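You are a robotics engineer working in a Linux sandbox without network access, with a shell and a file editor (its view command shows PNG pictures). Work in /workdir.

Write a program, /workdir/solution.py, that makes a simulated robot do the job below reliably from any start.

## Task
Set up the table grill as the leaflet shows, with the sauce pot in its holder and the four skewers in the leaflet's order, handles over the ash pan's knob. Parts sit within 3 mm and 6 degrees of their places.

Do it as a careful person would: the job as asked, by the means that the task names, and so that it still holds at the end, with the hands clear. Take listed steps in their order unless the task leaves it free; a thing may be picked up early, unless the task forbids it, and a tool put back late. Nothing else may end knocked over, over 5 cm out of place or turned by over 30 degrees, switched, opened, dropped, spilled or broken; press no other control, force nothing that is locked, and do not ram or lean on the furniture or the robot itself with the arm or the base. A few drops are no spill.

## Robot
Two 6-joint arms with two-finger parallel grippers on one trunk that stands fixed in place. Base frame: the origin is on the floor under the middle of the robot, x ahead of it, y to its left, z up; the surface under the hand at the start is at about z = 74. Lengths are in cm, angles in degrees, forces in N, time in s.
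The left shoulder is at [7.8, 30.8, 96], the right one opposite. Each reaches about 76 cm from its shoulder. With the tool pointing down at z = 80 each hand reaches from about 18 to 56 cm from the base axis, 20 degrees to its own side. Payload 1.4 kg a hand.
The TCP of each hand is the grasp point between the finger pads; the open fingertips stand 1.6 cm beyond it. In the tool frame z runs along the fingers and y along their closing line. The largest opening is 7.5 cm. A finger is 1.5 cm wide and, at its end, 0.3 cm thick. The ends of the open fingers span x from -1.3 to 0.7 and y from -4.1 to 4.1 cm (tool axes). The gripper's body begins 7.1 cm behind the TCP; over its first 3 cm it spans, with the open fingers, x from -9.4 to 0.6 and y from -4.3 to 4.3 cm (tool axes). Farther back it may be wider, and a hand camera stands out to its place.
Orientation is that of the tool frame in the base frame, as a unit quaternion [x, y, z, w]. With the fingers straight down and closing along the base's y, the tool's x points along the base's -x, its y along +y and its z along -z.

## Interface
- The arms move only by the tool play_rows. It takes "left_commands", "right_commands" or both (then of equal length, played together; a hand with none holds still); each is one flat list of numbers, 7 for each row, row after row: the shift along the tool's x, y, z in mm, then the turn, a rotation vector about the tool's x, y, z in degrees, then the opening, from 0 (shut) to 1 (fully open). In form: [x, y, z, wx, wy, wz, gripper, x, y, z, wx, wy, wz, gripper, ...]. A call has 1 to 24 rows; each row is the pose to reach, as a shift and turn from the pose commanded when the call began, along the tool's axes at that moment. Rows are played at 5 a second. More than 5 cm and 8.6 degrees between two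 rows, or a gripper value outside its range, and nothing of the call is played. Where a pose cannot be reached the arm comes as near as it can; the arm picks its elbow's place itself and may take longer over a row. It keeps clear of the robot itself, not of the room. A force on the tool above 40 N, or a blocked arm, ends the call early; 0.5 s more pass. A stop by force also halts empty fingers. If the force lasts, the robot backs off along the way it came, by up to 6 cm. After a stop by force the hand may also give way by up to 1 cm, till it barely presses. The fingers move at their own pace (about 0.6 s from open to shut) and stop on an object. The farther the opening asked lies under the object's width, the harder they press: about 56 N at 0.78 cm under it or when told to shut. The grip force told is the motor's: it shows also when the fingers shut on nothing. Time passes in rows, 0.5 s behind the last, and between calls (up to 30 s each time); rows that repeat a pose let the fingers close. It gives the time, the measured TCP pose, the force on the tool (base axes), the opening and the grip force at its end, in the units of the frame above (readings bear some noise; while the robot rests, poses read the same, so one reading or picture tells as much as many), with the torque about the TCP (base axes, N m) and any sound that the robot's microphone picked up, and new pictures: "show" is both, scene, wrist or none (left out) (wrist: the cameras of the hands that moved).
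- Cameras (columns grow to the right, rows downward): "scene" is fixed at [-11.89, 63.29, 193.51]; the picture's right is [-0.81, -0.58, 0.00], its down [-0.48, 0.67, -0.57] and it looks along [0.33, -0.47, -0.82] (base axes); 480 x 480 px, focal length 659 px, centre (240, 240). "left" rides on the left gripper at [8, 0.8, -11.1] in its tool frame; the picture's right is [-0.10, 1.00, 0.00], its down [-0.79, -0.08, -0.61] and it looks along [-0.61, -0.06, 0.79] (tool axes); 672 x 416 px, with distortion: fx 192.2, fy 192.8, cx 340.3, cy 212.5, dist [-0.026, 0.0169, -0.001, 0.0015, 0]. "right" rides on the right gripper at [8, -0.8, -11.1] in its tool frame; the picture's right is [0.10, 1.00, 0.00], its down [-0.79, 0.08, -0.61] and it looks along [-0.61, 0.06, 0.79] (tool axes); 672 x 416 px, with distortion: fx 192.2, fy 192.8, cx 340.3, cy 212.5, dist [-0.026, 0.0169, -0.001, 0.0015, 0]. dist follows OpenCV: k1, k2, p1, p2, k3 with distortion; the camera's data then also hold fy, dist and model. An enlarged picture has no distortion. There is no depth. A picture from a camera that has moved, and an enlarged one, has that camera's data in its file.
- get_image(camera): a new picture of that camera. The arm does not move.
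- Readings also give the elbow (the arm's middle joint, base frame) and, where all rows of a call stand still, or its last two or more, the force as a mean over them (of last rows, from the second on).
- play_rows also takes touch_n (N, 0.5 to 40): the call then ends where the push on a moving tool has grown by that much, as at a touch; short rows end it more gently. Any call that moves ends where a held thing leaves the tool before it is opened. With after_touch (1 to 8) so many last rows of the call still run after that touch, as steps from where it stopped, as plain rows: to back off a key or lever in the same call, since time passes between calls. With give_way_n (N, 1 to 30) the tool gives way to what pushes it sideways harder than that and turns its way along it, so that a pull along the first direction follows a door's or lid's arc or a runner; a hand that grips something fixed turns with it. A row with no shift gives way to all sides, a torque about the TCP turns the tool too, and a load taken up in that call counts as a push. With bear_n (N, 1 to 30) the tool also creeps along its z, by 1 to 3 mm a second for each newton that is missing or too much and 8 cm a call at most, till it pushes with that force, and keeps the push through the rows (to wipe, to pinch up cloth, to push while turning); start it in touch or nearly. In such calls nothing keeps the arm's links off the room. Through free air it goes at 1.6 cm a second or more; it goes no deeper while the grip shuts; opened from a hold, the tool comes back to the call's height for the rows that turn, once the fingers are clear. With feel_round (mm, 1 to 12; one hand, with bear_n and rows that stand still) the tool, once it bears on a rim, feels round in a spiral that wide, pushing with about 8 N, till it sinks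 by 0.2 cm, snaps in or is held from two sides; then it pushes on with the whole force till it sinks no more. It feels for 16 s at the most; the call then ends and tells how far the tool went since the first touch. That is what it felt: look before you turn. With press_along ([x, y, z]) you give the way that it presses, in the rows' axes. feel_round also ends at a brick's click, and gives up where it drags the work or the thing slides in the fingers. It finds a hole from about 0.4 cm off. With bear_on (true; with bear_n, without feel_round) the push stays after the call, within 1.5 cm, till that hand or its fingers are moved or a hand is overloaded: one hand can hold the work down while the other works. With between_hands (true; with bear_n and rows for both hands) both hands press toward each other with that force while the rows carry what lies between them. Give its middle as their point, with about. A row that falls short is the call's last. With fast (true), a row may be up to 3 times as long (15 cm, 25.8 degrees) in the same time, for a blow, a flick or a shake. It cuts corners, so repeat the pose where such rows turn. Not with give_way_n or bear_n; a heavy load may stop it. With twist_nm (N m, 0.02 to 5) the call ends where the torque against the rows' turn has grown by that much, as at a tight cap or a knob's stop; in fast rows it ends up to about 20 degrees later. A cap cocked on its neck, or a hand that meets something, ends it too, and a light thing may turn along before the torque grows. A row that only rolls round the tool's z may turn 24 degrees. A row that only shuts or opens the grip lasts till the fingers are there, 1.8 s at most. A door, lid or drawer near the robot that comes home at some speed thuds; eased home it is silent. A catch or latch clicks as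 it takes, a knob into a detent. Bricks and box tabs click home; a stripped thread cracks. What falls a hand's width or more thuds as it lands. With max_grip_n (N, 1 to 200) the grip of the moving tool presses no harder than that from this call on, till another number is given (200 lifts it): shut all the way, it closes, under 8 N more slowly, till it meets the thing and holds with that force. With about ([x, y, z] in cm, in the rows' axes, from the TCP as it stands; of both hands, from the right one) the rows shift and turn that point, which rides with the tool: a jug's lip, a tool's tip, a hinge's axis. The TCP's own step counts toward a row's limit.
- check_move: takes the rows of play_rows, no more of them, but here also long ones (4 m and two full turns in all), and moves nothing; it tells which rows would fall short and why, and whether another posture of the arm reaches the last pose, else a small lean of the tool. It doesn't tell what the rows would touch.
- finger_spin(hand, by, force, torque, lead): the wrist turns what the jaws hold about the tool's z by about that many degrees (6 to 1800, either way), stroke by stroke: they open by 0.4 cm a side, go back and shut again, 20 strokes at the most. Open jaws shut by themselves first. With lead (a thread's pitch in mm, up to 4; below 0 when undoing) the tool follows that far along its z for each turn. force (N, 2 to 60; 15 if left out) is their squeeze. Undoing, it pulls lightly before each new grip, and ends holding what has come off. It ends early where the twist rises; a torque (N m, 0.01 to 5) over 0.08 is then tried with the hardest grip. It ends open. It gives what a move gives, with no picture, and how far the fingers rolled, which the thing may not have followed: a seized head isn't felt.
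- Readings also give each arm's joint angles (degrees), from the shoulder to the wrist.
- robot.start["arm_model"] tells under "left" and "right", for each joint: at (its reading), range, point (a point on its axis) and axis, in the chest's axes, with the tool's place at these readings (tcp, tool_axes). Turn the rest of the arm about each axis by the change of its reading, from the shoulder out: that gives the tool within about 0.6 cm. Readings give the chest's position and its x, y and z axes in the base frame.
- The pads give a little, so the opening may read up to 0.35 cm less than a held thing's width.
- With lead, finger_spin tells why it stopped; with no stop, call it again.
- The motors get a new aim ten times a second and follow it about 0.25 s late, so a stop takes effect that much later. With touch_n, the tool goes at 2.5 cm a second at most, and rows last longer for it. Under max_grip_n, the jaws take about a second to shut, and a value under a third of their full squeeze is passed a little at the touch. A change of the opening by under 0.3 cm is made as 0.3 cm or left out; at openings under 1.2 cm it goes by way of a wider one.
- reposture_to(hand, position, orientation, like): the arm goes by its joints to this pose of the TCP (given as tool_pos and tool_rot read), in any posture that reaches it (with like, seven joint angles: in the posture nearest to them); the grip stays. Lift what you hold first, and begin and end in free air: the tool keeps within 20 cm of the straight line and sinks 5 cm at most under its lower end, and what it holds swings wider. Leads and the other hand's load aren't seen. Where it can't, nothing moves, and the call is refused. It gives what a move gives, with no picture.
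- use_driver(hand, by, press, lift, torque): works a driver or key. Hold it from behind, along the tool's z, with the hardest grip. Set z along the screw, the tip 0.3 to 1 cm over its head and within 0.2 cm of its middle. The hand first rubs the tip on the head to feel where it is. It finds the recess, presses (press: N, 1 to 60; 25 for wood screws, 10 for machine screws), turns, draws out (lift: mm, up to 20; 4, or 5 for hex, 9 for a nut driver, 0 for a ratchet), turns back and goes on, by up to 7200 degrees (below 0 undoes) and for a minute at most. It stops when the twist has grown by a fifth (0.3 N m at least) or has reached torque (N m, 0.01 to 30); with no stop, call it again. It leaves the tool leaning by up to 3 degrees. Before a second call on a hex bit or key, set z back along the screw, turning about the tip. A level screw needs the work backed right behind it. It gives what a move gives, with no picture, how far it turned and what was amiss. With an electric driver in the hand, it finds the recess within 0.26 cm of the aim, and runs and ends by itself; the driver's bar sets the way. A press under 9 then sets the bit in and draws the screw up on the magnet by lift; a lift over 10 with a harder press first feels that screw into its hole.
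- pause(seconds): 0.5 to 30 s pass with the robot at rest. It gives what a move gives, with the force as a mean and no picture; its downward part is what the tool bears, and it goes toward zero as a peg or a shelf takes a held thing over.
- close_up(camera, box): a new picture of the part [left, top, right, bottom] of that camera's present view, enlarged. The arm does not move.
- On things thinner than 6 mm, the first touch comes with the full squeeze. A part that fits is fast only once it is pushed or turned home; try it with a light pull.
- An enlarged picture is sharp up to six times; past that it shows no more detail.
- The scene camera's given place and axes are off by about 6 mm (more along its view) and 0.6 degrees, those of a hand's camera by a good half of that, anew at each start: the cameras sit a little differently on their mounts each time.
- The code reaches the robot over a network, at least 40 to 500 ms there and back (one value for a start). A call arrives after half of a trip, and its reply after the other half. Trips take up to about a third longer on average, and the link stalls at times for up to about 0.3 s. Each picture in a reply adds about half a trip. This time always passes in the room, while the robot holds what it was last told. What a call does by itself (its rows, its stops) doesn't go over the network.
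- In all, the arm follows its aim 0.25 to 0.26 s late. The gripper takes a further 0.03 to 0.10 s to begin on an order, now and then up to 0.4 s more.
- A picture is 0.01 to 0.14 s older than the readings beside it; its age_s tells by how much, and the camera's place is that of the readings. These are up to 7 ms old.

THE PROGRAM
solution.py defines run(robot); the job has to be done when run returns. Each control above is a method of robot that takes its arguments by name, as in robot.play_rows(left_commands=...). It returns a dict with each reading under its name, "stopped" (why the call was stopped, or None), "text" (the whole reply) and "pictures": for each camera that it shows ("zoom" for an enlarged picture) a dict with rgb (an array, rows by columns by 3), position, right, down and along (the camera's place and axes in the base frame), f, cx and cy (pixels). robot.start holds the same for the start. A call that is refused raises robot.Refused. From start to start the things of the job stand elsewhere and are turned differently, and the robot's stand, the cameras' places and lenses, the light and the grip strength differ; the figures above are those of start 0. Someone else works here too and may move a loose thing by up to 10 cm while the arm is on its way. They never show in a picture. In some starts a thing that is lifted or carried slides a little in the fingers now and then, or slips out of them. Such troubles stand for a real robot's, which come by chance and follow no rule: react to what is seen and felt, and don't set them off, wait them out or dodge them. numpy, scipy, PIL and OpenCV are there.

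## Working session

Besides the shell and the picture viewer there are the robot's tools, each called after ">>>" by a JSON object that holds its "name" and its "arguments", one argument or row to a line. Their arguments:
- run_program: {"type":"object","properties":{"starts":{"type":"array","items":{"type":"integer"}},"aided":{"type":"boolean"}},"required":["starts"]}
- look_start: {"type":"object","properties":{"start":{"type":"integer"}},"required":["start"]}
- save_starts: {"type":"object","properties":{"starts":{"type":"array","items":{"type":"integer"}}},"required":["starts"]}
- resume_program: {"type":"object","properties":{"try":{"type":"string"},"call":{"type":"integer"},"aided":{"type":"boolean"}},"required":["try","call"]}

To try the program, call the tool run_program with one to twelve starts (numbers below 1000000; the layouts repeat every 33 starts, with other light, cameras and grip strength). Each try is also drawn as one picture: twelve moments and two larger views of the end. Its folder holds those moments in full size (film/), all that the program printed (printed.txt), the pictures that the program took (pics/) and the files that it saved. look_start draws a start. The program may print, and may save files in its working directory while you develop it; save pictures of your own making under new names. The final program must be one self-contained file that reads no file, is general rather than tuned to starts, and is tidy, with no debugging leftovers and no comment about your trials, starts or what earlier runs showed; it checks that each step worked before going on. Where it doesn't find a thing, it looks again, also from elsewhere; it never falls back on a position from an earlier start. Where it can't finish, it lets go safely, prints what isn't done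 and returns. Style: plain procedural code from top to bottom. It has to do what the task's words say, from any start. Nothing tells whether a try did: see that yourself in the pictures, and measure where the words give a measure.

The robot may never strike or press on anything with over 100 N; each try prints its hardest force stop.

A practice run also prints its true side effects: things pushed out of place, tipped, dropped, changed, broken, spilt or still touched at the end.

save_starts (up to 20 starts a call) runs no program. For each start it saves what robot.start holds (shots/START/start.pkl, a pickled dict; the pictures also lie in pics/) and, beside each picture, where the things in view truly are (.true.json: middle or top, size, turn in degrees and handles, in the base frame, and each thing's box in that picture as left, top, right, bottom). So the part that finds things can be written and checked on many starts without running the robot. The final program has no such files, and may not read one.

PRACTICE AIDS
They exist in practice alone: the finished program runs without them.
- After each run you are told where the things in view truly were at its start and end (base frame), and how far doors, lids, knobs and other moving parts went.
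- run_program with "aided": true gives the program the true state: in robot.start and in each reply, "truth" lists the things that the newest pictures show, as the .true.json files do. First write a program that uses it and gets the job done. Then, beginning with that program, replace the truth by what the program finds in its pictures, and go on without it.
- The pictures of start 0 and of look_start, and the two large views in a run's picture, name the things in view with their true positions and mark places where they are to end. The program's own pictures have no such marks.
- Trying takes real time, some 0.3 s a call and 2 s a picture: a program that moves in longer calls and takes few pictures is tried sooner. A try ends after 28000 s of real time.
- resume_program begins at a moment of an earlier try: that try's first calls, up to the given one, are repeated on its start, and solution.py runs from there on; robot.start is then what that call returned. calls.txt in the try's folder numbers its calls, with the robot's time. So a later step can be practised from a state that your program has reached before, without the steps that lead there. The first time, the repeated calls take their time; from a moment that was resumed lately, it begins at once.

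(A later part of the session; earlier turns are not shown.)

```bash
cd /workdir; cat src/i_look.py
```

```text
# ---------------------------------------------------------------- looking

TILES = ([0, 0, 336, 208], [336, 0, 672, 208])
VIEW_SLACK = np.array([0.6, 0.6, 0.6, 1.5, 1.5, 1.5])


def zoom(job, hand, window):
    return job.robot.close_up(camera=hand, box=[int(side) for side in window])["pictures"]["zoom"]


def cover_of(job, hand, tool):
    """What the two hands hide from this one's camera, in its tool's frame."""
    other = inv(tool) @ tool_pose(job, OTHER[hand])
    return hull(hand_solids(job.reply[hand + "_opening"], 0.25)
                + [carry(other, solid) for solid in hand_solids(job.reply[OTHER[hand] + "_opening"], 0.25) + CAMERA_SOLIDS])


def take_view(job, hand, windows, whole=True):
    shots = ([job.robot.get_image(camera=hand)["pictures"][hand]] if whole else []) + [zoom(job, hand, window) for window in windows]
    tool = tool_pose(job, hand)
    return {"hand": hand, "joints": read_joints(job.reply, hand), "tool": tool, "guess": tool, "slack": VIEW_SLACK,
            "cover": cover_of(job, hand, tool), "pictures": [prepare(shot, job.mount[hand]) for shot in shots]}


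def window_on(job, hand, points, least=170):
    """The part of the hand's picture that shows these points."""
    pixels = project(job.lens[hand], carry(inv(tool_pose(job, hand) @ job.mount[hand]), points))
    low, high = np.clip([pixels.min(0) - 12, pixels.max(0) + 12], 0, [672, 416])
    size = np.array([1, 416 / 672]) * np.clip(np.max((high - low) * [1, 672 / 416]), least, 400)
    corner = np.clip((low + high - size) / 2, 0, [672, 416] - size)
    return [*corner, *(corner + size)]


def outline_points(job, hand, names):
    """Points on the named things that the hand does not hide from its camera."""
    tool = tool_pose(job, hand)
    points = np.vstack([carry(where(job, name), SKIN[name]) for name in names])
    seen = carry(inv(tool @ job.mount[hand]), points)
    shown = in_frame(job.lens[hand], seen) & (seen[:, 1] < 0.25 * seen[:, 2])
    return points[shown] if shown.any() else points


def align(job, view, pictures):
    """The view's tool, turned so that the edges of the things on the table lie about where the pictures have edges."""
    camera, steps = view["tool"] @ pictures[0]["mount"], np.arange(-4, 4.1, 0.5)
    turns = np.array(list(itertools.product(steps, steps, (-2, -1, 0, 1, 2))))
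    R, scores, total = Rotation.from_rotvec(turns, degrees=True).as_matrix().astype(np.float32), 0, 1e-6
    for picture in pictures:
        rows = []
        for name, T in standing(job, job.lost):
            index = edges_in_view(picture, camera, SHAPES[name], T, blockers_of(job, view, [name]))
            seen, _, _, lengths = edge_lines(picture, inv(camera) @ T, SHAPES[name], index)
            rows += list(np.c_[seen, SHAPES[name]["runs"][index] @ (inv(camera) @ T)[:3, :3].T, lengths * (0.3 if name == "grate" else 1)])
        if len(rows) > 30:
            rows = np.array(rows, np.float32)
            length = rows[:, 6].sum()
            rows = rows[np.searchsorted(np.cumsum(rows[:, 6]), (np.arange(300) + 0.5) / 300 * length)]
            scores += edge_scores(picture, 1 if picture["f"] < 300 else 2, rows[:, :3] @ R, rows[:, 3:6] @ R).mean(1) * length
            total += length
    return camera @ pose(R[np.argmax(scores / total - 0.002 * np.sum(turns ** 2, 1))]) @ inv(pictures[0]["mount"])


def register(job, view, pictures, tries=6):
    """Find the pose of the view's tool among the things on the table, as they are known."""
    names = [name for name, _ in standing(job, job.lost)]
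    rigid, rng, best = {name: [0.01] * 6 for name in names}, np.random.default_rng(0), (-1, view["tool"])
    for k in range(tries):
        start = {**view, "tool": view["guess"] @ shift(*rng.normal(0, 0.6 * (k > 0), 3)), "pictures": pictures}
        start["tool"] = start["tool"] if k == 1 else align(job, start, pictures)
        poses, shares = match(job, [start], names, (0.7, 0.6, 0.5, 0.4, 0.3, 0.25), slack=rigid)
        mark = sum(share * length for share, length in shares.values()) / (sum(length for _, length in shares.values()) + 1)
        best = max(best, (mark, poses[0]), key=lambda pair: pair[0])
        if mark > 0.7:
            break
    TRACE('  register', k, best[0], to_six(inv(view["guess"]) @ best[1]))
    view["tool"] = best[1]


def follow_slide(job, views, name):
    """Allow for a held thing having slid or swung between the fingers, if the views fit clearly better that way."""
    views, held, tool = [{**view, "guess": view["tool"], "slack": [0.001] * 6} for view in views], job.place[name], views[0]["tool"]
    slides = np.array([shift(x, 0, z) @ spin(1, a) for x in np.arange(-0.9, 1, 0.3) for z in np.arange(-0.9, 1.6, 0.3) for a in np.arange(-30, 31, 2)])
    poses, found = tool @ slides @ held, []
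    for T in [tool @ held, *poses[best_apart(poses, edge_votes(job, views, name, poses, 1), 3, 0.8, 5)]]:
        job.place[name] = inv(tool) @ T
        slack = {name: (0.3, 0.03, 0.3, 0.3, 3, 0.3)} if found else None
        fitted, shares = match(job, views, [name], (0.3, 0.25, 0.2, 0.15, 0.1, 0.08), slack=slack)
        share, length = shares.get(name, (0, 0))
        found.append((share - 0.05 * gap(inv(held), inv(fitted[name]) @ tool)[0], length, inv(tool) @ fitted[name]))
        if found[0][0] > 0.72:
            break
    share, length, _ = found[0]
    better = [trial for trial in found if trial[0] > max(share + 0.05, 0.45) and trial[1] > max(0.7 * length, 350)]
    job.place[name] = max(better, key=lambda trial: trial[0])[2] if better else held
    if better: TRACE('  SLID', name, np.array([t[0] for t in found]), to_six(job.place[name] @ inv(held)))
    return bool(better)


def take_views(job, hand, focus):
    """A view with a close-up of the focus; at the grill, the other hand adds one from where it stands by."""
    views, other = [take_view(job, hand, [window_on(job, hand, outline_points(job, hand, focus))])], OTHER[hand]
    if any(name in with_load(job, "grill") for name in focus) and overlooks(job, other, tool_pose(job, other)):
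        points = np.vstack([carry(where(job, name), SKIN[name]) for name in {"grill", *focus}])
        views.append(take_view(job, other, [window_on(job, other, points, 112)], other in job.travelled))
    return views


def look(job, hand, focus):
    """Improve all poses by new views of the focus; things that are not where they were are sought in them.

    Returns the names of the things that they show in their known places.
    """
    views, load = take_views(job, hand, focus), held_by(job, hand)
    names, fine = [name for name in job.place if name not in job.lost], (0.5, 0.4, 0.3, 0.25, 0.2, 0.15, 0.1, 0.08)
    for again in (False, True):
        for view in views[::-1]:
            doubt = min(0.15 + np.abs(view["joints"] - job.last_seen_at.get(view["hand"], 999)).max() / 60, 0.6)
            if view["hand"] in job.travelled or again and view["hand"] == hand:
                doubt, view["slack"] = 1.0, VIEW_SLACK
                register(job, view, view["pictures"][:1 if view["hand"] == hand else 2], 4)
            view["slack"] = VIEW_SLACK * doubt
        slack = {name: slack_of(job, name, doubt) for name in names}
        poses, shares = match(job, views, names, fine, slack=slack)
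        fitted = [{**view, "tool": poses[k]} for k, view in enumerate(views)]
        if load and load != "grill" and shares.get(load, (0, 0))[0] < 0.72 and follow_slide(job, fitted, load):
            poses, shares = match(job, fitted, names, fine[2:], slack=slack)
        seen = [name for name in shares if shares[name][0] > (0.3 if name in (*RAILS, "skewer rest") else 0.42)]
        if set(focus) <= {*seen, load} or doubt == 1:
            break
    missed = [name for name, (share, length) in shares.items() if name not in seen and (name in focus or share < 0.22 and length > 700)]
    if missed:
        poses, _ = match(job, fitted, seen, (0.3, 0.2, 0.1, 0.08), slack=slack)
    adopt(job, views, poses, seen)
    for view in views:
        learn_error(job, view)
        job.travelled.discard(view["hand"])
    job.unsure -= set(seen) & set(focus)
    TRACE_LOOK(job, views, shares, focus)
    for name in missed:
        if job.on[name] is None:
            job.lost.update(with_load(job, name))
            seek(job, views, name)
    return seen


def seek(job, views, name):
    """Search the views for a lost thing near its last place, and for what it carried."""
    if enter(job, views, name, job.place.get(name) if job.on.get(name) is None else where(job, name)):
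        job.lost -= set(with_load(job, name))
    return name in job.place and name not in job.lost


def viewpoint(job, target, turn=0):
    """The hand and the tool's pose for a good view of a point on the table; turn picks among several."""
    hand = "left" if (target[1] > -4) != (turn % 3 == 2 and abs(target[1]) < 25) else "right"
    hand = OTHER[hand] if held_by(job, hand) else hand
    away = unit(np.r_[target[:2] - [6, 30 * SIDE[hand]], 0])
    tools = np.array([aimed(hand, np.r_[(target - away * back)[:2], z], tilt, (0, 30, 0, -30)[turn % 4])
                      for back in np.arange(-4, 40, 4.0) for z in (96, 100, 104) for tilt in (0, 10, 20, 30)])
    seen = (np.linalg.inv(tools @ job.mount[hand]) @ np.r_[target, 1])[:, :3]
    cost = np.abs(seen[:, 1] / seen[:, 2] + 0.33) * 8 + np.abs(np.linalg.norm(seen, axis=1) - 36) / 8 + reach_cost(job, hand, tools, 0)
    cost[headroom(job, hand, tools, 4) < 3] = np.inf
    return hand, tools[cost.argmin()]


def search(job, name):
    """Look for a thing from several sides: round its last place if it had one, and else all over the table."""
    last = [where(job, name)[:3, 3] * [1, 1, 0] + [0, 0, TABLE]] * 3 if name in job.place else []
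    for turn, target in enumerate(last + [np.array([x, y, TABLE]) for x, y in ((45, -45), (45, -8), (45, 30), (65, 15), (65, -30), (30, -20))]):
        hand, T = viewpoint(job, target, turn if turn < len(last) else 0)
        job.opening[hand] = 7.5
        go(job, hand, T)
        view = take_view(job, hand, TILES)
        register(job, view, view["pictures"])
        improve(job, [view])
        learn_error(job, view)
        if enter(job, [view], name) if turn >= len(last) else seek(job, [view], name):
            job.lost -= set(with_load(job, name))
            return
    raise RuntimeError(f"the {name} is not to be found")


def learn_mount(job, hand, pictures):
    """Where the camera truly sits on the hand, from close-ups of the open fingertips."""
    ties = [(None, "tool", np.eye(4), [0.001] * 6), (None, "tips", np.eye(4), (0.3, 0.3, 0.3, 0.05, 0.05, 0.05))]
    poses, shares = fit({"tool": np.eye(4), "tips": np.eye(4)}, ties, [(picture, "tool", "tips", FINGERTIPS, ()) for picture in pictures],
                        (0.35, 0.3, 0.25, 0.2, 0.15, 0.1, 0.07, 0.05))
    TRACE('mount', hand, to_six(poses["tips"]), shares)
    if shares["tips"][0] > 0.4:
        job.mount[hand] = inv(poses["tips"]) @ job.mount[hand]


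def survey(job, sideways):
    """Find the things from two poses of each hand. Returns the views."""
    near, far = [], []
    for hand in SIDE:
        views, tips = [], []
        for x, z, tilt in ((27, 105, 12), (42, 108, 24)):
            go(job, hand, shift(x, sideways * SIDE[hand], z) @ spin(1, -tilt) @ DOWN)
            views.append(take_view(job, hand, TILES, False))
            tips.append(prepare(zoom(job, hand, [230, 160, 450, 296]), job.mount[hand]))
        learn_mount(job, hand, tips)
        for picture in views[0]["pictures"] + views[1]["pictures"]:
            picture["mount"] = job.mount[hand]
        learn_wood(job, views[0])
        near.append(views[0])
        far.append(views[1])
    TRACE_SAVE('survey', job, (near, far))
    return take_in(job, near, far)


def take_in(job, near, far):
    views = anchor(job, [{**view, "slack": (0.5, 0.5, 0.5, 3, 3, 3)} for view in far])
    if views:
        improve(job, views, (0.6, 0.5, 0.4, 0.3, 0.3, 0.2))
        for view in views:
            learn_error(job, view)
        for view in near:
            if view["hand"] in job.last_seen_at:
                view["tool"] = view["guess"] = corrected(view["hand"], job.error[view["hand"]], view["joints"])
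                view["slack"] = (0.3, 0.3, 0.3, 0.8, 0.8, 0.8)
                register(job, view, view["pictures"])
                views.append(view)
        improve(job, views)
        for name in ("ash pan", "rail stand", "skewer rest", "grate", "pot", "leaflet", *RAILS, *FOODS):
            enter(job, views, name)
    return views


# The foods' printed colours against the paper: brightness, red over green and green over blue (logarithms).
PRINTED = {"sausage": (-0.8, 0.45, 0.05), "maize": (-0.65, 0.2, 0.45), "pepper": (-0.9, -0.15, 0.2), "cheese": (-0.25, 0.02, 0.12)}


def printed_order(job, view, picture):
    """The four foods from left to right in the leaflet's last panel, and how badly their colours fit."""
    u, w = np.meshgrid(np.arange(7, 26, 0.1), np.arange(15, -1, -0.1))
    seen = carry(inv(view["tool"] @ picture["mount"]) @ where(job, "leaflet") @ BOARD, np.stack([u, 0 * u, w], -1))
    shown = in_frame(picture, seen)
    if shown.mean() < 0.4:
        return np.inf, None
    tint = tints(sample(picture["tones"][0], project(picture, seen)))
    paper = shown & (tint[..., 0] > np.percentile(tint[shown][:, 0], 50))
    patches = cv2.blur(tint - np.median(tint[paper], 0), (5, 13)) + 9 * ~shown[..., None]
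    misfit = {food: np.sum(((patches - colour) / [0.3, 0.1, 0.1]) ** 2, -1) for food, colour in PRINTED.items()}
    best = min((sum(misfit[food][:, k * step:k * step + 130] for k, food in enumerate(order)).min(), order)
               for order in itertools.permutations(FOODS) for step in range(12, 18))
    TRACE('order', best)
    return best


def read_order(job, views):
    """Read the skewers' order in these views; where they don't show it clearly, look at the leaflet from other places."""
    for turn in range(7):
        readings = [printed_order(job, view, picture) for view in views for picture in view["pictures"]]
        misfit, order = min(readings, key=lambda reading: reading[0], default=(np.inf, None))
        if misfit < 3 + 0.7 * turn:
            return order
        panel = carry(where(job, "leaflet") @ BOARD, [(u, 0, w) for u in (7, 24) for w in (0, 15)])
        hand, T = viewpoint(job, panel.mean(0), turn)
        go(job, hand, T)
        views = [take_view(job, hand, [window_on(job, hand, panel)])]
        register(job, views[0], views[0]["pictures"][:1])
        improve(job, views)
    raise RuntimeError("the leaflet cannot be read")
```

```bash
cd /workdir; cat src/j_work.py src/z_run.py; cat dev/trace.py
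```

```text
# ---------------------------------------------------------------- taking things and letting them go

def goal(job, hand, base, T, rise=0.0):
    """The tool's pose that brings its load, or the empty tool, above the pose T on a base thing (None for the table)."""
    load = held_by(job, hand)
    return shift(0, 0, rise) @ (where(job, base) @ T if base else T) @ (inv(job.place[load]) if load else np.eye(4))


def home_in(job, hand, base, T, rise, within, tries=3):
    """Move to that goal, then look and correct. within and the result: the miss sideways and in height."""
    for _ in range(tries):
        if joint_room(joints_to(job, hand, goal(job, hand, base, T, rise))) < 0:
            raise RuntimeError(f"the {hand} arm does not reach far enough")
        reach(job, hand, goal(job, hand, base, T, rise), np.array(within) * 0.8, 3)
        blocked = miss(job, hand, goal(job, hand, base, T, rise))[1] > 0.7
        watch(job, hand, [name for name in (base, held_by(job, hand)) if name])
        left = miss(job, hand, goal(job, hand, base, T, rise))
        TRACE('home', base, held_by(job, hand), rise, left)
        if np.all(left < within) or blocked:
            break
    return left


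def watch(job, hand, focus):
    """Look, and make sure that the things in focus are where they should be."""
    seen = look(job, hand, focus)
    for name in focus:
        if name not in seen and job.on[name] != hand:
            raise RuntimeError(f"the {name} is not seen where it was")


def close_on(job, hand, name, grasp):
    job.opening[hand], job.grasp[hand], job.attempt = grasp["opening"], grasp, (name, hand, grasp["number"])
    go(job, hand, goal(job, hand, name, grasp["pose"], 7))
    watch(job, hand, [name])
    home_in(job, hand, name, grasp["pose"], 3.6, (0.4, 0.7), 2)
    if home_in(job, hand, name, grasp["pose"], 0, (0.22, 0.35)).max() > 0.7:
        raise RuntimeError(f"the fingers do not get round the {name}")
    off = to_six(inv(tool_pose(job, hand)) @ where(job, name) @ grasp["pose"])
    width = set_fingers(job, hand, 0, 18 if name == "pot" else 60)
    TRACE('closed', name, width, off)
    if not grasp["width"] - 0.5 < width < grasp["width"] + 0.35:
        set_fingers(job, hand, grasp["opening"])
        raise RuntimeError(f"the fingers did not get the {name}")
    put(job, name, hand, from_six(off * [1, 0, 1, 0, 1, 0]) @ inv(grasp["pose"]))
    job.handled.add(name)


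def pick(job, hand, name, grasp):
    if job.on[name] != hand:
        close_on(job, hand, name, grasp)
        glide(job, hand, shift(0, 0, 3.5) @ tool_pose(job, hand), 0.25)


def let_go(job, hand, base, T):
    """Open the fingers, with the load at the pose T on a base thing, and draw the hand up."""
    name = held_by(job, hand)
    put(job, name, base, T)
    job.unsure.add(name)
    set_fingers(job, hand, job.grasp[hand]["release"])
    glide(job, hand, shift(0, 0, 4.5) @ tool_pose(job, hand), 0.4)
    set_fingers(job, hand, 7.5)
    if name not in look(job, hand, [name, base] if base else [name]) and job.on[name] == base:
        lose(job, name)


def set_down(job, hand, spot):
    go(job, hand, goal(job, hand, None, spot, 6))
    watch(job, hand, [held_by(job, hand)])
    home_in(job, hand, None, spot, 1.2, (0.7, 0.6), 2)
    glide(job, hand, goal(job, hand, None, spot, -0.4))
    let_go(job, hand, None, spot)


# ---------------------------------------------------------------- the parts into their places

ENTRY = {"grate": 4.6, "pot": 0.9, **dict.fromkeys(RAILS, 2.25), **dict.fromkeys(FOODS, 1.6)}


def look_from_beside(job, hand, seat, rise):
    """Hold the load beside the grill, where it does not hide it, and look."""
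    tools = np.array([goal(job, hand, "grill", shift(0, y, 0) @ seat, rise) for y in (-11, 11, -7, 7, 0)])
    cameras = carry(inv(where(job, "grill")), (tools @ job.mount[hand])[:, :3, 3])
    costs = np.minimum(reach_cost(job, hand, tools, 0), 20) + np.abs(cameras[:, 1]) / 8 + [0, 0, 2, 2, 5]
    go(job, hand, tools[np.argmin(costs + 50 * (headroom(job, hand, tools, 2.4) < 2))])
    watch(job, hand, ["grill", held_by(job, hand)])


def lower_into(job, hand, base, seat):
    """Bring the load down into its seat: over the opening, a little way in, and then home."""
    name = held_by(job, hand)
    if name == "grate":
        look_from_beside(job, hand, seat, ENTRY[name] + 3.5)
    else:
        go(job, hand, goal(job, hand, base, seat, ENTRY[name] + 4))
        watch(job, hand, [base, name])
    for _ in range(4):
        home_in(job, hand, base, seat, ENTRY[name] + 1.0, (0.2, 0.5))
        if home_in(job, hand, base, seat, max(ENTRY[name] - 1.0, 0), (0.5, 0.55), 1)[1] > 0.55:
            continue
        if name == "pot" or home_in(job, hand, base, seat, 0.3, (0.25 if name in RAILS else 0.14, 0.3), 4)[1] < 0.6:
            if name in ("pot", *RAILS):
                glide(job, hand, goal(job, hand, base, seat, -0.15), 0.15)
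            return let_go(job, hand, base, seat)
    raise RuntimeError(f"the {name} does not go into its place")


def slide_in_pan(job, hand, seat):
    """Feed the ash pan into its slot till it lies there by itself; where its edge catches, try a little higher or lower."""
    before = shift(0, -PAN_START, 0) @ seat
    go(job, hand, goal(job, hand, "grill", before, 10))
    watch(job, hand, ["grill", "ash pan"])
    home_in(job, hand, "grill", before, 2.5, (0.7, 0.9), 2)
    for rise in (0.4, 0.65, 0.15, 0.5):
        home_in(job, hand, "grill", before, rise, (0.3, 0.2), 4)
        if all(home_in(job, hand, "grill", shift(0, -out, 0) @ seat, rise, (0.5, 0.45), 2)[0] < 0.7 for out in (10.8, PAN_STOP)):
            glide(job, hand, goal(job, hand, "grill", shift(0, -PAN_STOP, 0) @ seat, -0.1))
            return let_go(job, hand, "grill", shift(0, -PAN_STOP, 0) @ seat)
        glide(job, hand, goal(job, hand, "grill", shift(0, -0.8, 0) @ before, 0.4))
        watch(job, hand, ["grill", "ash pan"])
    raise RuntimeError("the ash pan does not go into its slot")


def pan_push(job):
    """The best way to push the ash pan's knob: the hand, and the tool's poses on the grill before and after the push."""
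    knob = carry(job.place["ash pan"], (0, -3.28, 1.5))
    lead, grill, grids = shift(0, min(knob[1], -9.8) + 8.3, min(knob[2] - 2.9, 0)), where(job, "grill"), surroundings(standing(job, ["ash pan"]))
    pushes = np.array([pinch((0, -10.25, 4.1), heading, tilt) for heading in (0, 180) for tilt in (0, 12, 24, 35)])
    costs = [sum(reach_cost(job, hand, tools) + crowding(grids, tools, 0) for tools in (grill @ lead @ pushes, grill @ pushes))
             + np.tile([0, 0.3, 0.6, 0.9], 2) for hand in SIDE]
    cost, hand, k = cheapest(np.array(costs))
    if not np.isfinite(cost):
        raise RuntimeError("the ash pan's knob is out of reach")
    return hand, lead @ pushes[k], pushes[k]


def push_pan(job):
    """Push the ash pan home by its knob, with the fingers shut."""
    hand, before, after = pan_push(job)
    job.opening[hand] = 0
    go(job, hand, goal(job, hand, "grill", before, 6))
    watch(job, hand, ["grill", "ash pan"])
    home_in(job, hand, "grill", before, 0, (0.5, 0.35), 2)
    for beyond in (0.5, 1.1, 1.8):
        glide(job, hand, goal(job, hand, "grill", shift(0, beyond, 0) @ after), 0.25)
        lag = (inv(where(job, "grill")) @ tool_pose(job, hand))[1, 3] - after[1, 3]
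        job.place["ash pan"] = shift(0, -6.5 + min(lag, 0), 1.4)
        job.unsure.add("ash pan")
        seen = look(job, hand, ["grill", "ash pan"])
        TRACE('push', beyond, lag, to_six(job.place["ash pan"]))
        if "ash pan" in seen and job.place["ash pan"][1, 3] > -6.62:
            break
    glide(job, hand, goal(job, hand, "grill", shift(0, -1.5, 0) @ after))
    if "ash pan" not in seen:
        lose(job, "ash pan")


def misplacement(job, name):
    """How far a part on the grill is from its nearest seat: along the grill's axes in cm, and in degrees."""
    T, middle = job.place[name], SHAPES[name]["middle"] * (name not in FOODS)
    seats = [seat @ spin(2, yaw_of(inv(seat) @ T)) for seat in seats_for(job, name)] if name == "pot" else seats_for(job, name)
    return min((np.r_[carry(T, middle) - carry(seat, middle), gap(seat, T)[1]] for seat in seats), key=lambda off: np.linalg.norm(off * [1, 1, 1, 0.05]))


def seated(job, name, allowance=0.0):
    """Whether a part is in its place. The limit grows with each placing, so that doubts about a part do not hold up the rest."""
    if job.on.get(name) != "grill" or name in job.lost:
        return False
    x, y, z, angle = misplacement(job, name)
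    limit = allowance + 0.03 * job.placings[name] + (0.13 if name == "ash pan" else 0.17 if name in ("grate", *FOODS) else 0.25)
    return np.hypot(x * (name != "ash pan"), y) < limit and abs(z) < limit + 0.04 and angle < 16 * limit + 1


# ---------------------------------------------------------------- dragging the grill, and a grate that lies too far away

def level_grill(job, hand):
    """The pinched grill stays flat while the fingers swing on its wall. Enter that, and return their swing in degrees."""
    true, known, first = (np.degrees(np.arctan2(up[0], -up[2])) for up in
                          (tool_pose(job, hand)[2], job.place["grill"][:, 2], job.grasp[hand]["pose"][2]))
    job.place["grill"] = spin(1, known - true) @ job.place["grill"]
    return first - true


def drag_grill(job, way):
    """Pull the grill by a wall along as much of its way as one grasp allows. The command leads by what the soft arm lags."""
    total = np.cumsum(grasp_costs(job, "grill", way, surroundings(standing(job, ["grill"]))) + job.setbacks["grill"][..., None], 2)
    steps = np.isfinite(total).sum(2)
    mean = np.take_along_axis(total, np.maximum(steps - 1, 0)[..., None], 2)[..., 0] / np.maximum(steps, 1)
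    _, hand, k = cheapest(np.where(steps > 1, mean + 0.5 * (len(way) - steps) + 2 * (steps < len(way)), np.inf))
    count = steps[list(SIDE).index(hand), k]
    if count < 2:
        raise RuntimeError("the grill is out of reach")
    close_on(job, hand, "grill", GRASPS["grill"][k])
    for n, T in enumerate([*way[1:count], *[way[count - 1]] * 4]):
        swing, reading = level_grill(job, hand), read_pose(job.reply, hand)
        if n >= count - 1 and np.all(np.array(gap(T, resting(where(job, "grill")))) < (0.8, 3)):
            break
        target = T @ inv(resting(where(job, "grill"))) @ tool_pose(job, hand) @ spin(1, 0.7 * swing)
        step = aim_for(job, hand, target) @ inv(reading)
        if gap(job.aim[hand], reading)[0] > 7:
            break
        glide_to_aim(job, hand, step @ job.aim[hand], 0.5)
        level_grill(job, hand)
        if n % 3 == 2:
            look(job, hand, ["grill"])
        TRACE('drag', n, to_six(inv(T) @ where(job, "grill")), 'lag', to_six(inv(job.aim[hand]) @ read_pose(job.reply, hand)), swing, job.reply[hand + "_force"])
    glide_to_aim(job, hand, read_pose(job.reply, hand), 0.5)
    level_grill(job, hand)
    look(job, hand, ["grill"])
    let_go(job, hand, None, resting(where(job, "grill")))
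    if np.all(np.array(gap(way[0], where(job, "grill"))) < (0.7, 3)):
        raise RuntimeError("the grill does not move")


def ready_grill(job):
    """Bring the grill toward where its slot is free and all its places are within reach. Returns whether that was needed."""
    plan = grill_plan(job)
    if plan is None:
        raise RuntimeError("there is no room to work at the grill")
    way, moves = plan
    job.chores += len(way) > 1 or len(moves) > 0
    TRACE('plan', len(way), to_six(way[-1]), [m[:2] for m in moves])
    for name, hand, grasp, spot in moves:
        pick(job, hand, name, grasp)
        set_down(job, hand, spot)
    if len(way) > 1:
        drag_grill(job, way)
    return len(way) > 1 or len(moves) > 0


def grate_pull(job):
    """The best way to draw the grate nearer: the hand, its pose with a fingertip on the table between two bars, and the pull."""
    here, others = where(job, "grate"), standing(job, ["grate"])
    clear, grids, best = distances(relief(others) > TABLE + 0.1), surroundings(others), (np.inf,)
    gaps = carry(here, [(1.805 * k, y, 0) for k in range(-5, 6) for y in (-3.6, 3.6)])
    leans = [(30, 0), (38, 0), (45, 0), (50, -45), (50, 45)]
    for hand in SIDE:
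        hooks = np.array([aimed(hand, p, tilt, roll) for tilt, roll in leans for p in gaps])
        tips = spread_out(hooks, finger_points(0))
        arms = np.tile(gaps, (len(leans), 1)) - here[:3, 3]
        hooks[:, :3, 3] += here[:3, 3] + arms - tips[np.arange(len(tips)), tips[..., 2].argmin(1)]
        hooking = reach_cost(job, hand, hooks, 3) + crowding(grids, shift(0, 0, 0.3) @ hooks, 0) + np.repeat([0, 0.1, 0.5, 2, 2], len(gaps))
        for heading in np.arange(120, 241, 10) if np.isfinite(hooking).any() else ():
            toward = spin(2, heading)[:3, 0]
            way = np.array([shift(*toward * d) @ here for d in np.arange(2, 15.0, 2)])
            room = np.minimum.accumulate(under(clear, spread_out(way, footprint("grate"))).min(1))
            lifting = np.minimum(grasp_costs(job, "grate", way, grids).min((0, 1)), np.hypot(way[:, 0, 3] - 6, np.abs(way[:, 1, 3]) - 30) / 4)
            costs = np.where(room > 1, lifting + np.maximum(5 - room, 0) / 2 + np.arange(len(room)) / 12, np.inf)
            pull = way[costs.argmin(), :3, 3] - here[:3, 3]
            ends = shift(*pull + 0.3 * UP) @ hooks
            total = (costs.min() + hooking + reach_cost(job, hand, ends, 3) + crowding(grids, ends, 0)
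                     + np.abs(np.cross(arms, toward)[:, 2]) / 2 - arms @ toward / 10)
            best = min(best, (total.min(), hand, hooks[total.argmin()], pull), key=lambda option: option[0])
    if len(best) == 1:
        raise RuntimeError("the grate is out of reach")
    TRACE('pull', best[0], best[1], to_six(inv(here) @ best[2]), best[3])
    return best[1:]


def draw_grate(job):
    """Draw the grate nearer with the tips of the shut fingers between its bars."""
    hand, hook, pull = grate_pull(job)
    hook, job.opening[hand] = inv(where(job, "grate")) @ hook, 0
    go(job, hand, goal(job, hand, "grate", hook, 5))
    watch(job, hand, ["grate"])
    home_in(job, hand, "grate", hook, 1.5, (0.45, 0.4), 2)
    start = goal(job, hand, "grate", hook)
    glide(job, hand, shift(0, 0, -0.4) @ start)
    step = -1.4 * UP
    for _ in range(4):
        play(job, hand, between(job.aim[hand], shift(*step) @ job.aim[hand], 0.5, 3))
        step = unit(pull) * ((start[:3, 3] + pull - tool_pose(job, hand)[:3, 3]) @ unit(pull) + 1)
        if step @ unit(pull) < 0.7:
            break
    glide_to_aim(job, hand, read_pose(job.reply, hand), 0.5)
    glide(job, hand, shift(0, 0, 6) @ tool_pose(job, hand), 0.5)
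    job.place["grate"] = shift(*pull) @ where(job, "grate")
    lose(job, "grate")
# ---------------------------------------------------------------- the job, step by step

THINGS = ("grill", "ash pan", "rail stand", "skewer rest", "grate", "pot", "leaflet", *RAILS, *FOODS)


def new_job(robot):
    start = robot.start
    job = SimpleNamespace(robot=robot, reply=start, on={}, place={}, lost=set(), unsure=set(), handled=set(), grasp={}, wood={},
                          last_seen_at={}, views=[], travelled=set(SIDE), attempt=None, order=None, table=None, chores=0, settled=set(), checked=set())
    job.placings = dict.fromkeys(PARTS, 0)
    job.setbacks = {name: np.zeros((2, len(grasps))) for name, grasps in GRASPS.items()}
    job.aim = {hand: read_pose(start, hand) for hand in SIDE}
    job.opening = {hand: 7.5 for hand in SIDE}
    job.error = {hand: np.zeros(12) for hand in SIDE}
    job.doubt = {hand: np.diag(ERROR_AT_FIRST ** 2) for hand in SIDE}
    start = {**start, "pictures": start.get("pictures") if start["t"] < 1 else {h: robot.get_image(camera=h)["pictures"][h] for h in SIDE}}  # TRACE
    job.mount = {hand: inv(job.aim[hand]) @ given_pose(start["pictures"][hand]) for hand in SIDE}
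    job.lens = {hand: {"f": shot["f"], "centre": np.array([shot["cx"], shot["cy"]]), "size": np.array(shot["rgb"].shape[1::-1])}
                for hand, shot in start["pictures"].items()}
    TRACE_START(job)
    return job


def find_all(job):
    """Find every thing, the part of the table that they surely have under them, and the skewers' order."""
    for sideways in (26, 14, 36):
        job.views = job.views or survey(job, sideways)
    if not job.views:
        raise RuntimeError("the grill is not to be found")
    for name in THINGS:
        if name not in job.place:
            search(job, name)
    corners = np.vstack([carry(where(job, name), SHAPES[name]["corners"]) for name in job.place if name not in ("leaflet", *FOODS)])
    job.table = corners[:, 0].min() - 2, corners[:, 0].max(), corners[:, 1].min() - 2, corners[:, 1].max() + 2
    job.order = read_order(job, job.views)
    job.views = []  # TRACE


def bring(job, name):
    """Take a part one step further toward its place."""
    if name == "ash pan" and job.on[name] == "grill":
        return push_pan(job)
    if name == "ash pan" and job.on[name] is None and ready_grill(job):
        return None
    cost, hand, grasp, seat, spot = route(job, name)
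    TRACE('bring', name, cost, hand, grasp["number"], spot is None)
    if np.isfinite(cost):
        pick(job, hand, name, grasp)
        if seat is None:
            return set_down(job, hand, spot)
        return slide_in_pan(job, hand, seat) if name == "ash pan" else lower_into(job, hand, "grill", seat)
    far = name == "grate" and job.on[name] is None and not np.isfinite(lifting_costs(job, name, ["grill"]).min())
    if job.on[name] is None and not far and ready_grill(job):
        return None
    if name == "grate" and job.on[name] is None:
        return draw_grate(job)
    raise RuntimeError(f"the {name} cannot be brought to its place")


def inspect(job):
    """Look over the grill, so that a part that was disturbed after its placing is noticed and done again."""
    covered = ["grate"] + list(RAILS) * (FOODS[0] in job.settled)
    parts = doubted = [name for name in PARTS if name in job.settled and name not in covered]
    job.unsure.update(doubted)
    for turn in range(3):
        hand, T = viewpoint(job, carry(where(job, "grill"), (0, -3, 9)), turn)
        go(job, hand, T)
        seen = look(job, hand, ["grill", *doubted])
        doubted = [name for name in doubted if name not in seen]
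        if set(doubted) <= {"ash pan"}:
            break
    for name in set(doubted) - {"ash pan"}:
        lose(job, name)
    job.settled -= {name for name in parts if not seated(job, name, 0.06)}
    TRACE('inspected', *[f'{name[:5]} {misplacement(job, name)}' for name in PARTS if job.on[name] == "grill"])


def next_step(job):
    """Do the next thing that the job needs. Returns whether there was one."""
    if job.order is None:
        find_all(job)
    job.settled -= job.lost - set(with_load(job, "grill"))
    name = next((name for name in PARTS if name not in job.settled), None)
    TRACE_STATE(job, name)
    needed = ("grill", "rail stand", "skewer rest", *PARTS) if name == "ash pan" else ("grill", job.on.get(name), name)
    lost = [thing for thing in needed if thing in job.lost]
    if lost:
        search(job, lost[0])
    elif name in (FOODS[0], None) and name not in job.checked:
        inspect(job)
        job.checked.add(name)
    elif name and seated(job, name):
        job.settled.add(name)
    elif name:
        job.checked.discard(None)
        if name == "maize" and job.on[name] == "grill" and misplacement(job, name)[2] > 0.2:
            job.place[name] = job.place[name] @ spin(1, 30)
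        bring(job, name)
        job.placings[name] += job.on[name] == "grill"
        TRACE('done', name, misplacement(job, name) if job.on[name] == "grill" else None)
    else:
        return False
    return True


def put_away(job, hand):
    """Set the hand's load down in a safe place: a rail in its stand, anything else on the table."""
    name = held_by(job, hand)
    if name in RAILS:
        seats = seats_on(job, name, "rail stand")
        costs = reach_cost(job, hand, np.array([goal(job, hand, "rail stand", seat) for seat in seats]))
        return lower_into(job, hand, "rail stand", seats[costs.argmin()])
    cost, _, _, spot = parking(job, name, np.zeros(job.setbacks[name].shape + (1,)))
    if not np.isfinite(cost):
        raise RuntimeError(f"there is no room to set the {name} down")
    return set_down(job, hand, spot)


def recover(job):
    """After a setback: mark the grasp that was tried, let the grill go, draw both hands up and put a troublesome load down."""
    if job.attempt:
        name, hand, number = job.attempt
        job.setbacks[name][list(SIDE).index(hand), number] += 2
    for hand in SIDE:
        if held_by(job, hand) == "grill":
            let_go(job, hand, None, resting(where(job, "grill")))
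        if tool_pose(job, hand)[2, 3] < TABLE + 20:
            glide(job, hand, shift(0, 0, 5) @ tool_pose(job, hand), 0.4)
        if held_by(job, hand) and not job.attempt:
            put_away(job, hand)


def clear_hand(job, hand):
    """Leave a hand empty and out of the way; a load that finds no better place is lowered till it rests on something."""
    if held_by(job, hand) and not tried(job, put_away, hand) and held_by(job, hand):
        tried(job, play, hand, between(job.aim[hand], shift(0, 0, TABLE + 1 - job.aim[hand][2, 3]) @ job.aim[hand], 0.5, 5), touch_n=8)
        if held_by(job, hand):
            lose(job, held_by(job, hand))
        set_fingers(job, hand, 5.5)
    stand_by(job, hand)


def tried(job, action, *arguments, **options):
    """Run an action and tell whether it went through; a setback is printed."""
    try:
        action(job, *arguments, **options)
    except (RuntimeError, job.robot.Refused) as setback:
        print("Setback:", setback)
        TRACE('TROUBLE', setback)
        return False
    return True


def work(job):
    while job.steps_left > 0:
        job.attempt, job.steps_left = None, job.steps_left - 1
        if not next_step(job):
            return


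def run(robot):
    job = new_job(robot)
    job.steps_left = 70
    TRACE_RESUME(job)
    for _ in range(TROUBLES):
        if tried(job, work):
            break
        tried(job, recover)
    for hand in sorted(SIDE, key=lambda hand: held_by(job, hand) is None):
        tried(job, clear_hand, hand)
    undone = [name for name in PARTS if name not in job.settled]
    print("Not in place: " + ", ".join(undone) if undone else "The grill is set up.")


TROUBLES = 8
# development only
import pickle as _pk, time as _tm, sys as _sys, copy as _cp
_sys.path.insert(0,'/workdir/dev')
np.set_printoptions(precision=2,suppress=True,linewidth=220)
_T0=_tm.time(); _N=[0]; _TRUTH={}; _CALLS=[0]; _JOB=[None]
def TRACE(*a):
    t=_JOB[0].reply['t'] if _JOB[0] else 0
    open('trace.txt','a').write('[%d %.0f %.0f] '%(_CALLS[0],t,_tm.time()-_T0)+' '.join(('%.2f'%x if isinstance(x,(float,np.floating)) else str(x)) for x in a)+'\n')
class _Spy:
    def __init__(s,r): s.r=r; s.start=r.start; s.Refused=r.Refused
    def __getattr__(s,k):
        def f(**kw):
            _CALLS[0]+=1; r=getattr(s.r,k)(**kw)
            if r.get('truth') is not None and k=='get_image': _TRUTH['now']=r['truth'] if _TRUTH.get('fresh',1) else _TRUTH['now']+[t for t in r['truth'] if t not in _TRUTH['now']]; _TRUTH['fresh']=0
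            if k=='play_rows': _TRUTH['fresh']=1
            if r.get('sound'): TRACE('SOUND',r['sound'])
            elif k=='play_rows':
                extra=[l for l in r['text'].split('\n') if l and not l.startswith(('stops so far','t:','left_','right_','chest','left joints allow','right joints allow'))]
                if extra: TRACE('TEXT',extra)
            return r
        return f
def TRACE_START(job): job.robot=_Spy(job.robot); _JOB[0]=job
def _slim(v): return {**v,'pictures':[{k:x for k,x in p.items() if k in('rgb','f','centre','mount','size')} for p in v['pictures']]}
def _state(job): return {k:_cp.deepcopy(v) for k,v in vars(job).items() if k not in('robot','reply','lens')}|{'reply':{k:v for k,v in job.reply.items() if k not in('pictures',)},'lens':{h:{k:p[k] for k in('f','centre','size')} for h,p in job.lens.items()}}
def TRACE_SAVE(tag,job,views):
    _pk.dump((_state(job),[[_slim(v) for v in vs] for vs in views],_TRUTH.get('now')),open(f'{tag}.pkl','wb'))
def TRACE_STATE(job,tag): _pk.dump(_state(job),open(f'state_{_CALLS[0]}.pkl','wb')); TRACE('STATE',tag)
def TRACE_LOOK(job,views,shares,focus):
    view=views[0]
    from mot1 import true_poses
    _N[0]+=1; o=''
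    tr=_TRUTH.get('now')
    if tr:
        W=true_poses(tr); ref=[n for n in focus if n in W and n not in RAILS and job.on[n] not in SIDE]; ref.sort(key=lambda n:n!='grill')
        for n in focus:
            for t in tr:
                if ref and n!=ref[0]:
                    for m,T in true_poses([t]).items():
                        if (m==n or (m in RAILS and n in RAILS)):
                            X=inv(W[ref[0]])@T; Y=inv(where(job,ref[0]))@where(job,n)
                            mid=np.r_[SHAPES[n]['middle'],1]; c=(inv(W[ref[0]])@np.r_[t['centre'],1])[:3]; d=(Y@mid)[:3]-c
                            if np.linalg.norm(d)<2.5: o+=f' | {n} true {c} err {d} yaw {(yaw_of(Y)-yaw_of(X)+90)%180-90:.1f} tilt {t["tilt"]} est {np.degrees(np.arccos(min(1,Y[2,2]))):.1f}'
    TRACE('look',_N[0],''.join(v['hand'][0] for v in views),'corr %.2f %.1f'%gap(view['guess'],view['tool']),' '.join('%s%s %.2f/%d'%('*'*(n in focus),n[:5],*shares[n]) for n in shares if n in focus or (shares[n][0]<0.5 and shares[n][1]>200)),o)
    st=_state(job); vs=[_slim(v) for v in views]
    for p in [p for v in vs for p in v['pictures']]: p['rgb']=cv2.imencode('.jpg',p['rgb'],[1,95])[1]
    v=vs[0]; v['more']=vs[1:]
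    _pk.dump((st,v,tr),open(f'look{_N[0]}.pkl','wb'))
def TRACE_RESUME(job):
    import os
    if job.reply['t']>1 and os.path.exists('/workdir/dev/resume.pkl'):
        st=_pk.load(open('/workdir/dev/resume.pkl','rb'))
        for k,v in st.items():
            if k not in('reply',): setattr(job,k,v)
```

```bash
cd /workdir; python3 dev/build.py; python3 -m py_compile solution.py; cat dev/build.py dev/tr.sh dev/fin.py dev/errs.py
```

```text
2145 lines
import glob,sys,re
final='final' in sys.argv
parts=[open(f).read().strip('\n') for f in sorted(glob.glob('/workdir/src/*.py'))]
extra=[a for a in sys.argv[1:] if a.endswith('.py')]
s='\n\n\n'.join(parts)+'\n'
if final: s=''.join(l for l in s.splitlines(True) if 'TRACE' not in l)
else: s+='\n\n'+open('/workdir/dev/trace.py').read()+''.join('\n'+open(f).read() for f in extra)
s=re.sub(r'\n{4,}','\n\n\n',s)
compile(s,'s','exec');open('/workdir/solution.py','w').write(s);print(len(s.splitlines()),'lines')
#!/bin/bash
# tr.sh RUN START [from to]: compact trace;  with a 5th arg: full
f=/workdir/runs/$(printf %03d $1)_start$2/trace.txt
awk -v a=${3:-0} -v b=${4:-99999} '{c=substr($1,2)+0; if(c>=a&&c<=b)print}' $f | if [ -n "$5" ]; then grep -v "  reach" | cut -c1-${W:-230}; else grep -E "STATE|bring|done|TROUBLE|closed|SOUND|TEXT|plan|SLID|pull|inspected" | cut -c1-170; fi
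# fin.py RUN START [look numbers]: truth in the grill's frame at some looks
from lib import *
import glob,re
from mot1 import true_poses
def show(run,s,n):
    st,v,tr=pickle.load(open(f'/workdir/runs/{int(run):03d}_start{s}/look{n}.pkl','rb'))
    W=true_poses(tr)
    if 'grill' not in W: print(n,'no grill');return
    print(n,' | '.join('%s %s y%d t%s'%(t['name'][:9],(inv(W['grill'])@np.r_[t['centre'],1])[:3].round(2),(t['yaw']-yaw_of(W['grill'])+90)%180-90,t['tilt']) for t in tr if np.linalg.norm((inv(W['grill'])@np.r_[t['centre'],1])[:2])<18 and 'grill' not in t['name']))
run,s=sys.argv[1:3]
N=sorted(int(re.findall(r'look(\d+)',f)[0]) for f in glob.glob(f'/workdir/runs/{int(run):03d}_start{s}/look*.pkl'))
for n in (sys.argv[3:] or N[-1:]): show(run,s,n)
# errs.py RUN: estimate errors (held part against the grill) at the last looks before each release
import sys,re,glob,numpy as np
np.set_printoptions(precision=2,suppress=True)
for f in sorted(sum([glob.glob(f'/workdir/runs/{int(r):03d}_*/trace.txt') for r in sys.argv[1:]],[])):
    cur=None;E=[]
    for l in open(f):
        m=re.search(r'bring (.*) ([\d.]+|inf) (left|right) (\d+) (\w+)',l)
        if m: cur=m.groups();E=[]
        m=re.search(r'\*grill.*\| (?!grill)([a-z ]+) true \[(.*?)\] err \[(.*?)\] yaw (\S+) tilt (\d+) est (\S+)',l)
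        if m and cur and m[1]==cur[0]: E.append((np.array(m[2].split(),float),np.array(m[3].split(),float),m[5],m[6]))
        if ('done' in l or 'TROUBLE' in l) and len(E)>2:
            print(f.split('/')[3][4:],cur[0][:6],cur[2][0],cur[3],'n',len(E),'err',E[-3][1],E[-2][1],'true',E[-2][0],'->',E[-1][0],'err',E[-1][1],'t',E[-1][2],E[-1][3],'T' if 'TROUBLE' in l else '');E=[]
```

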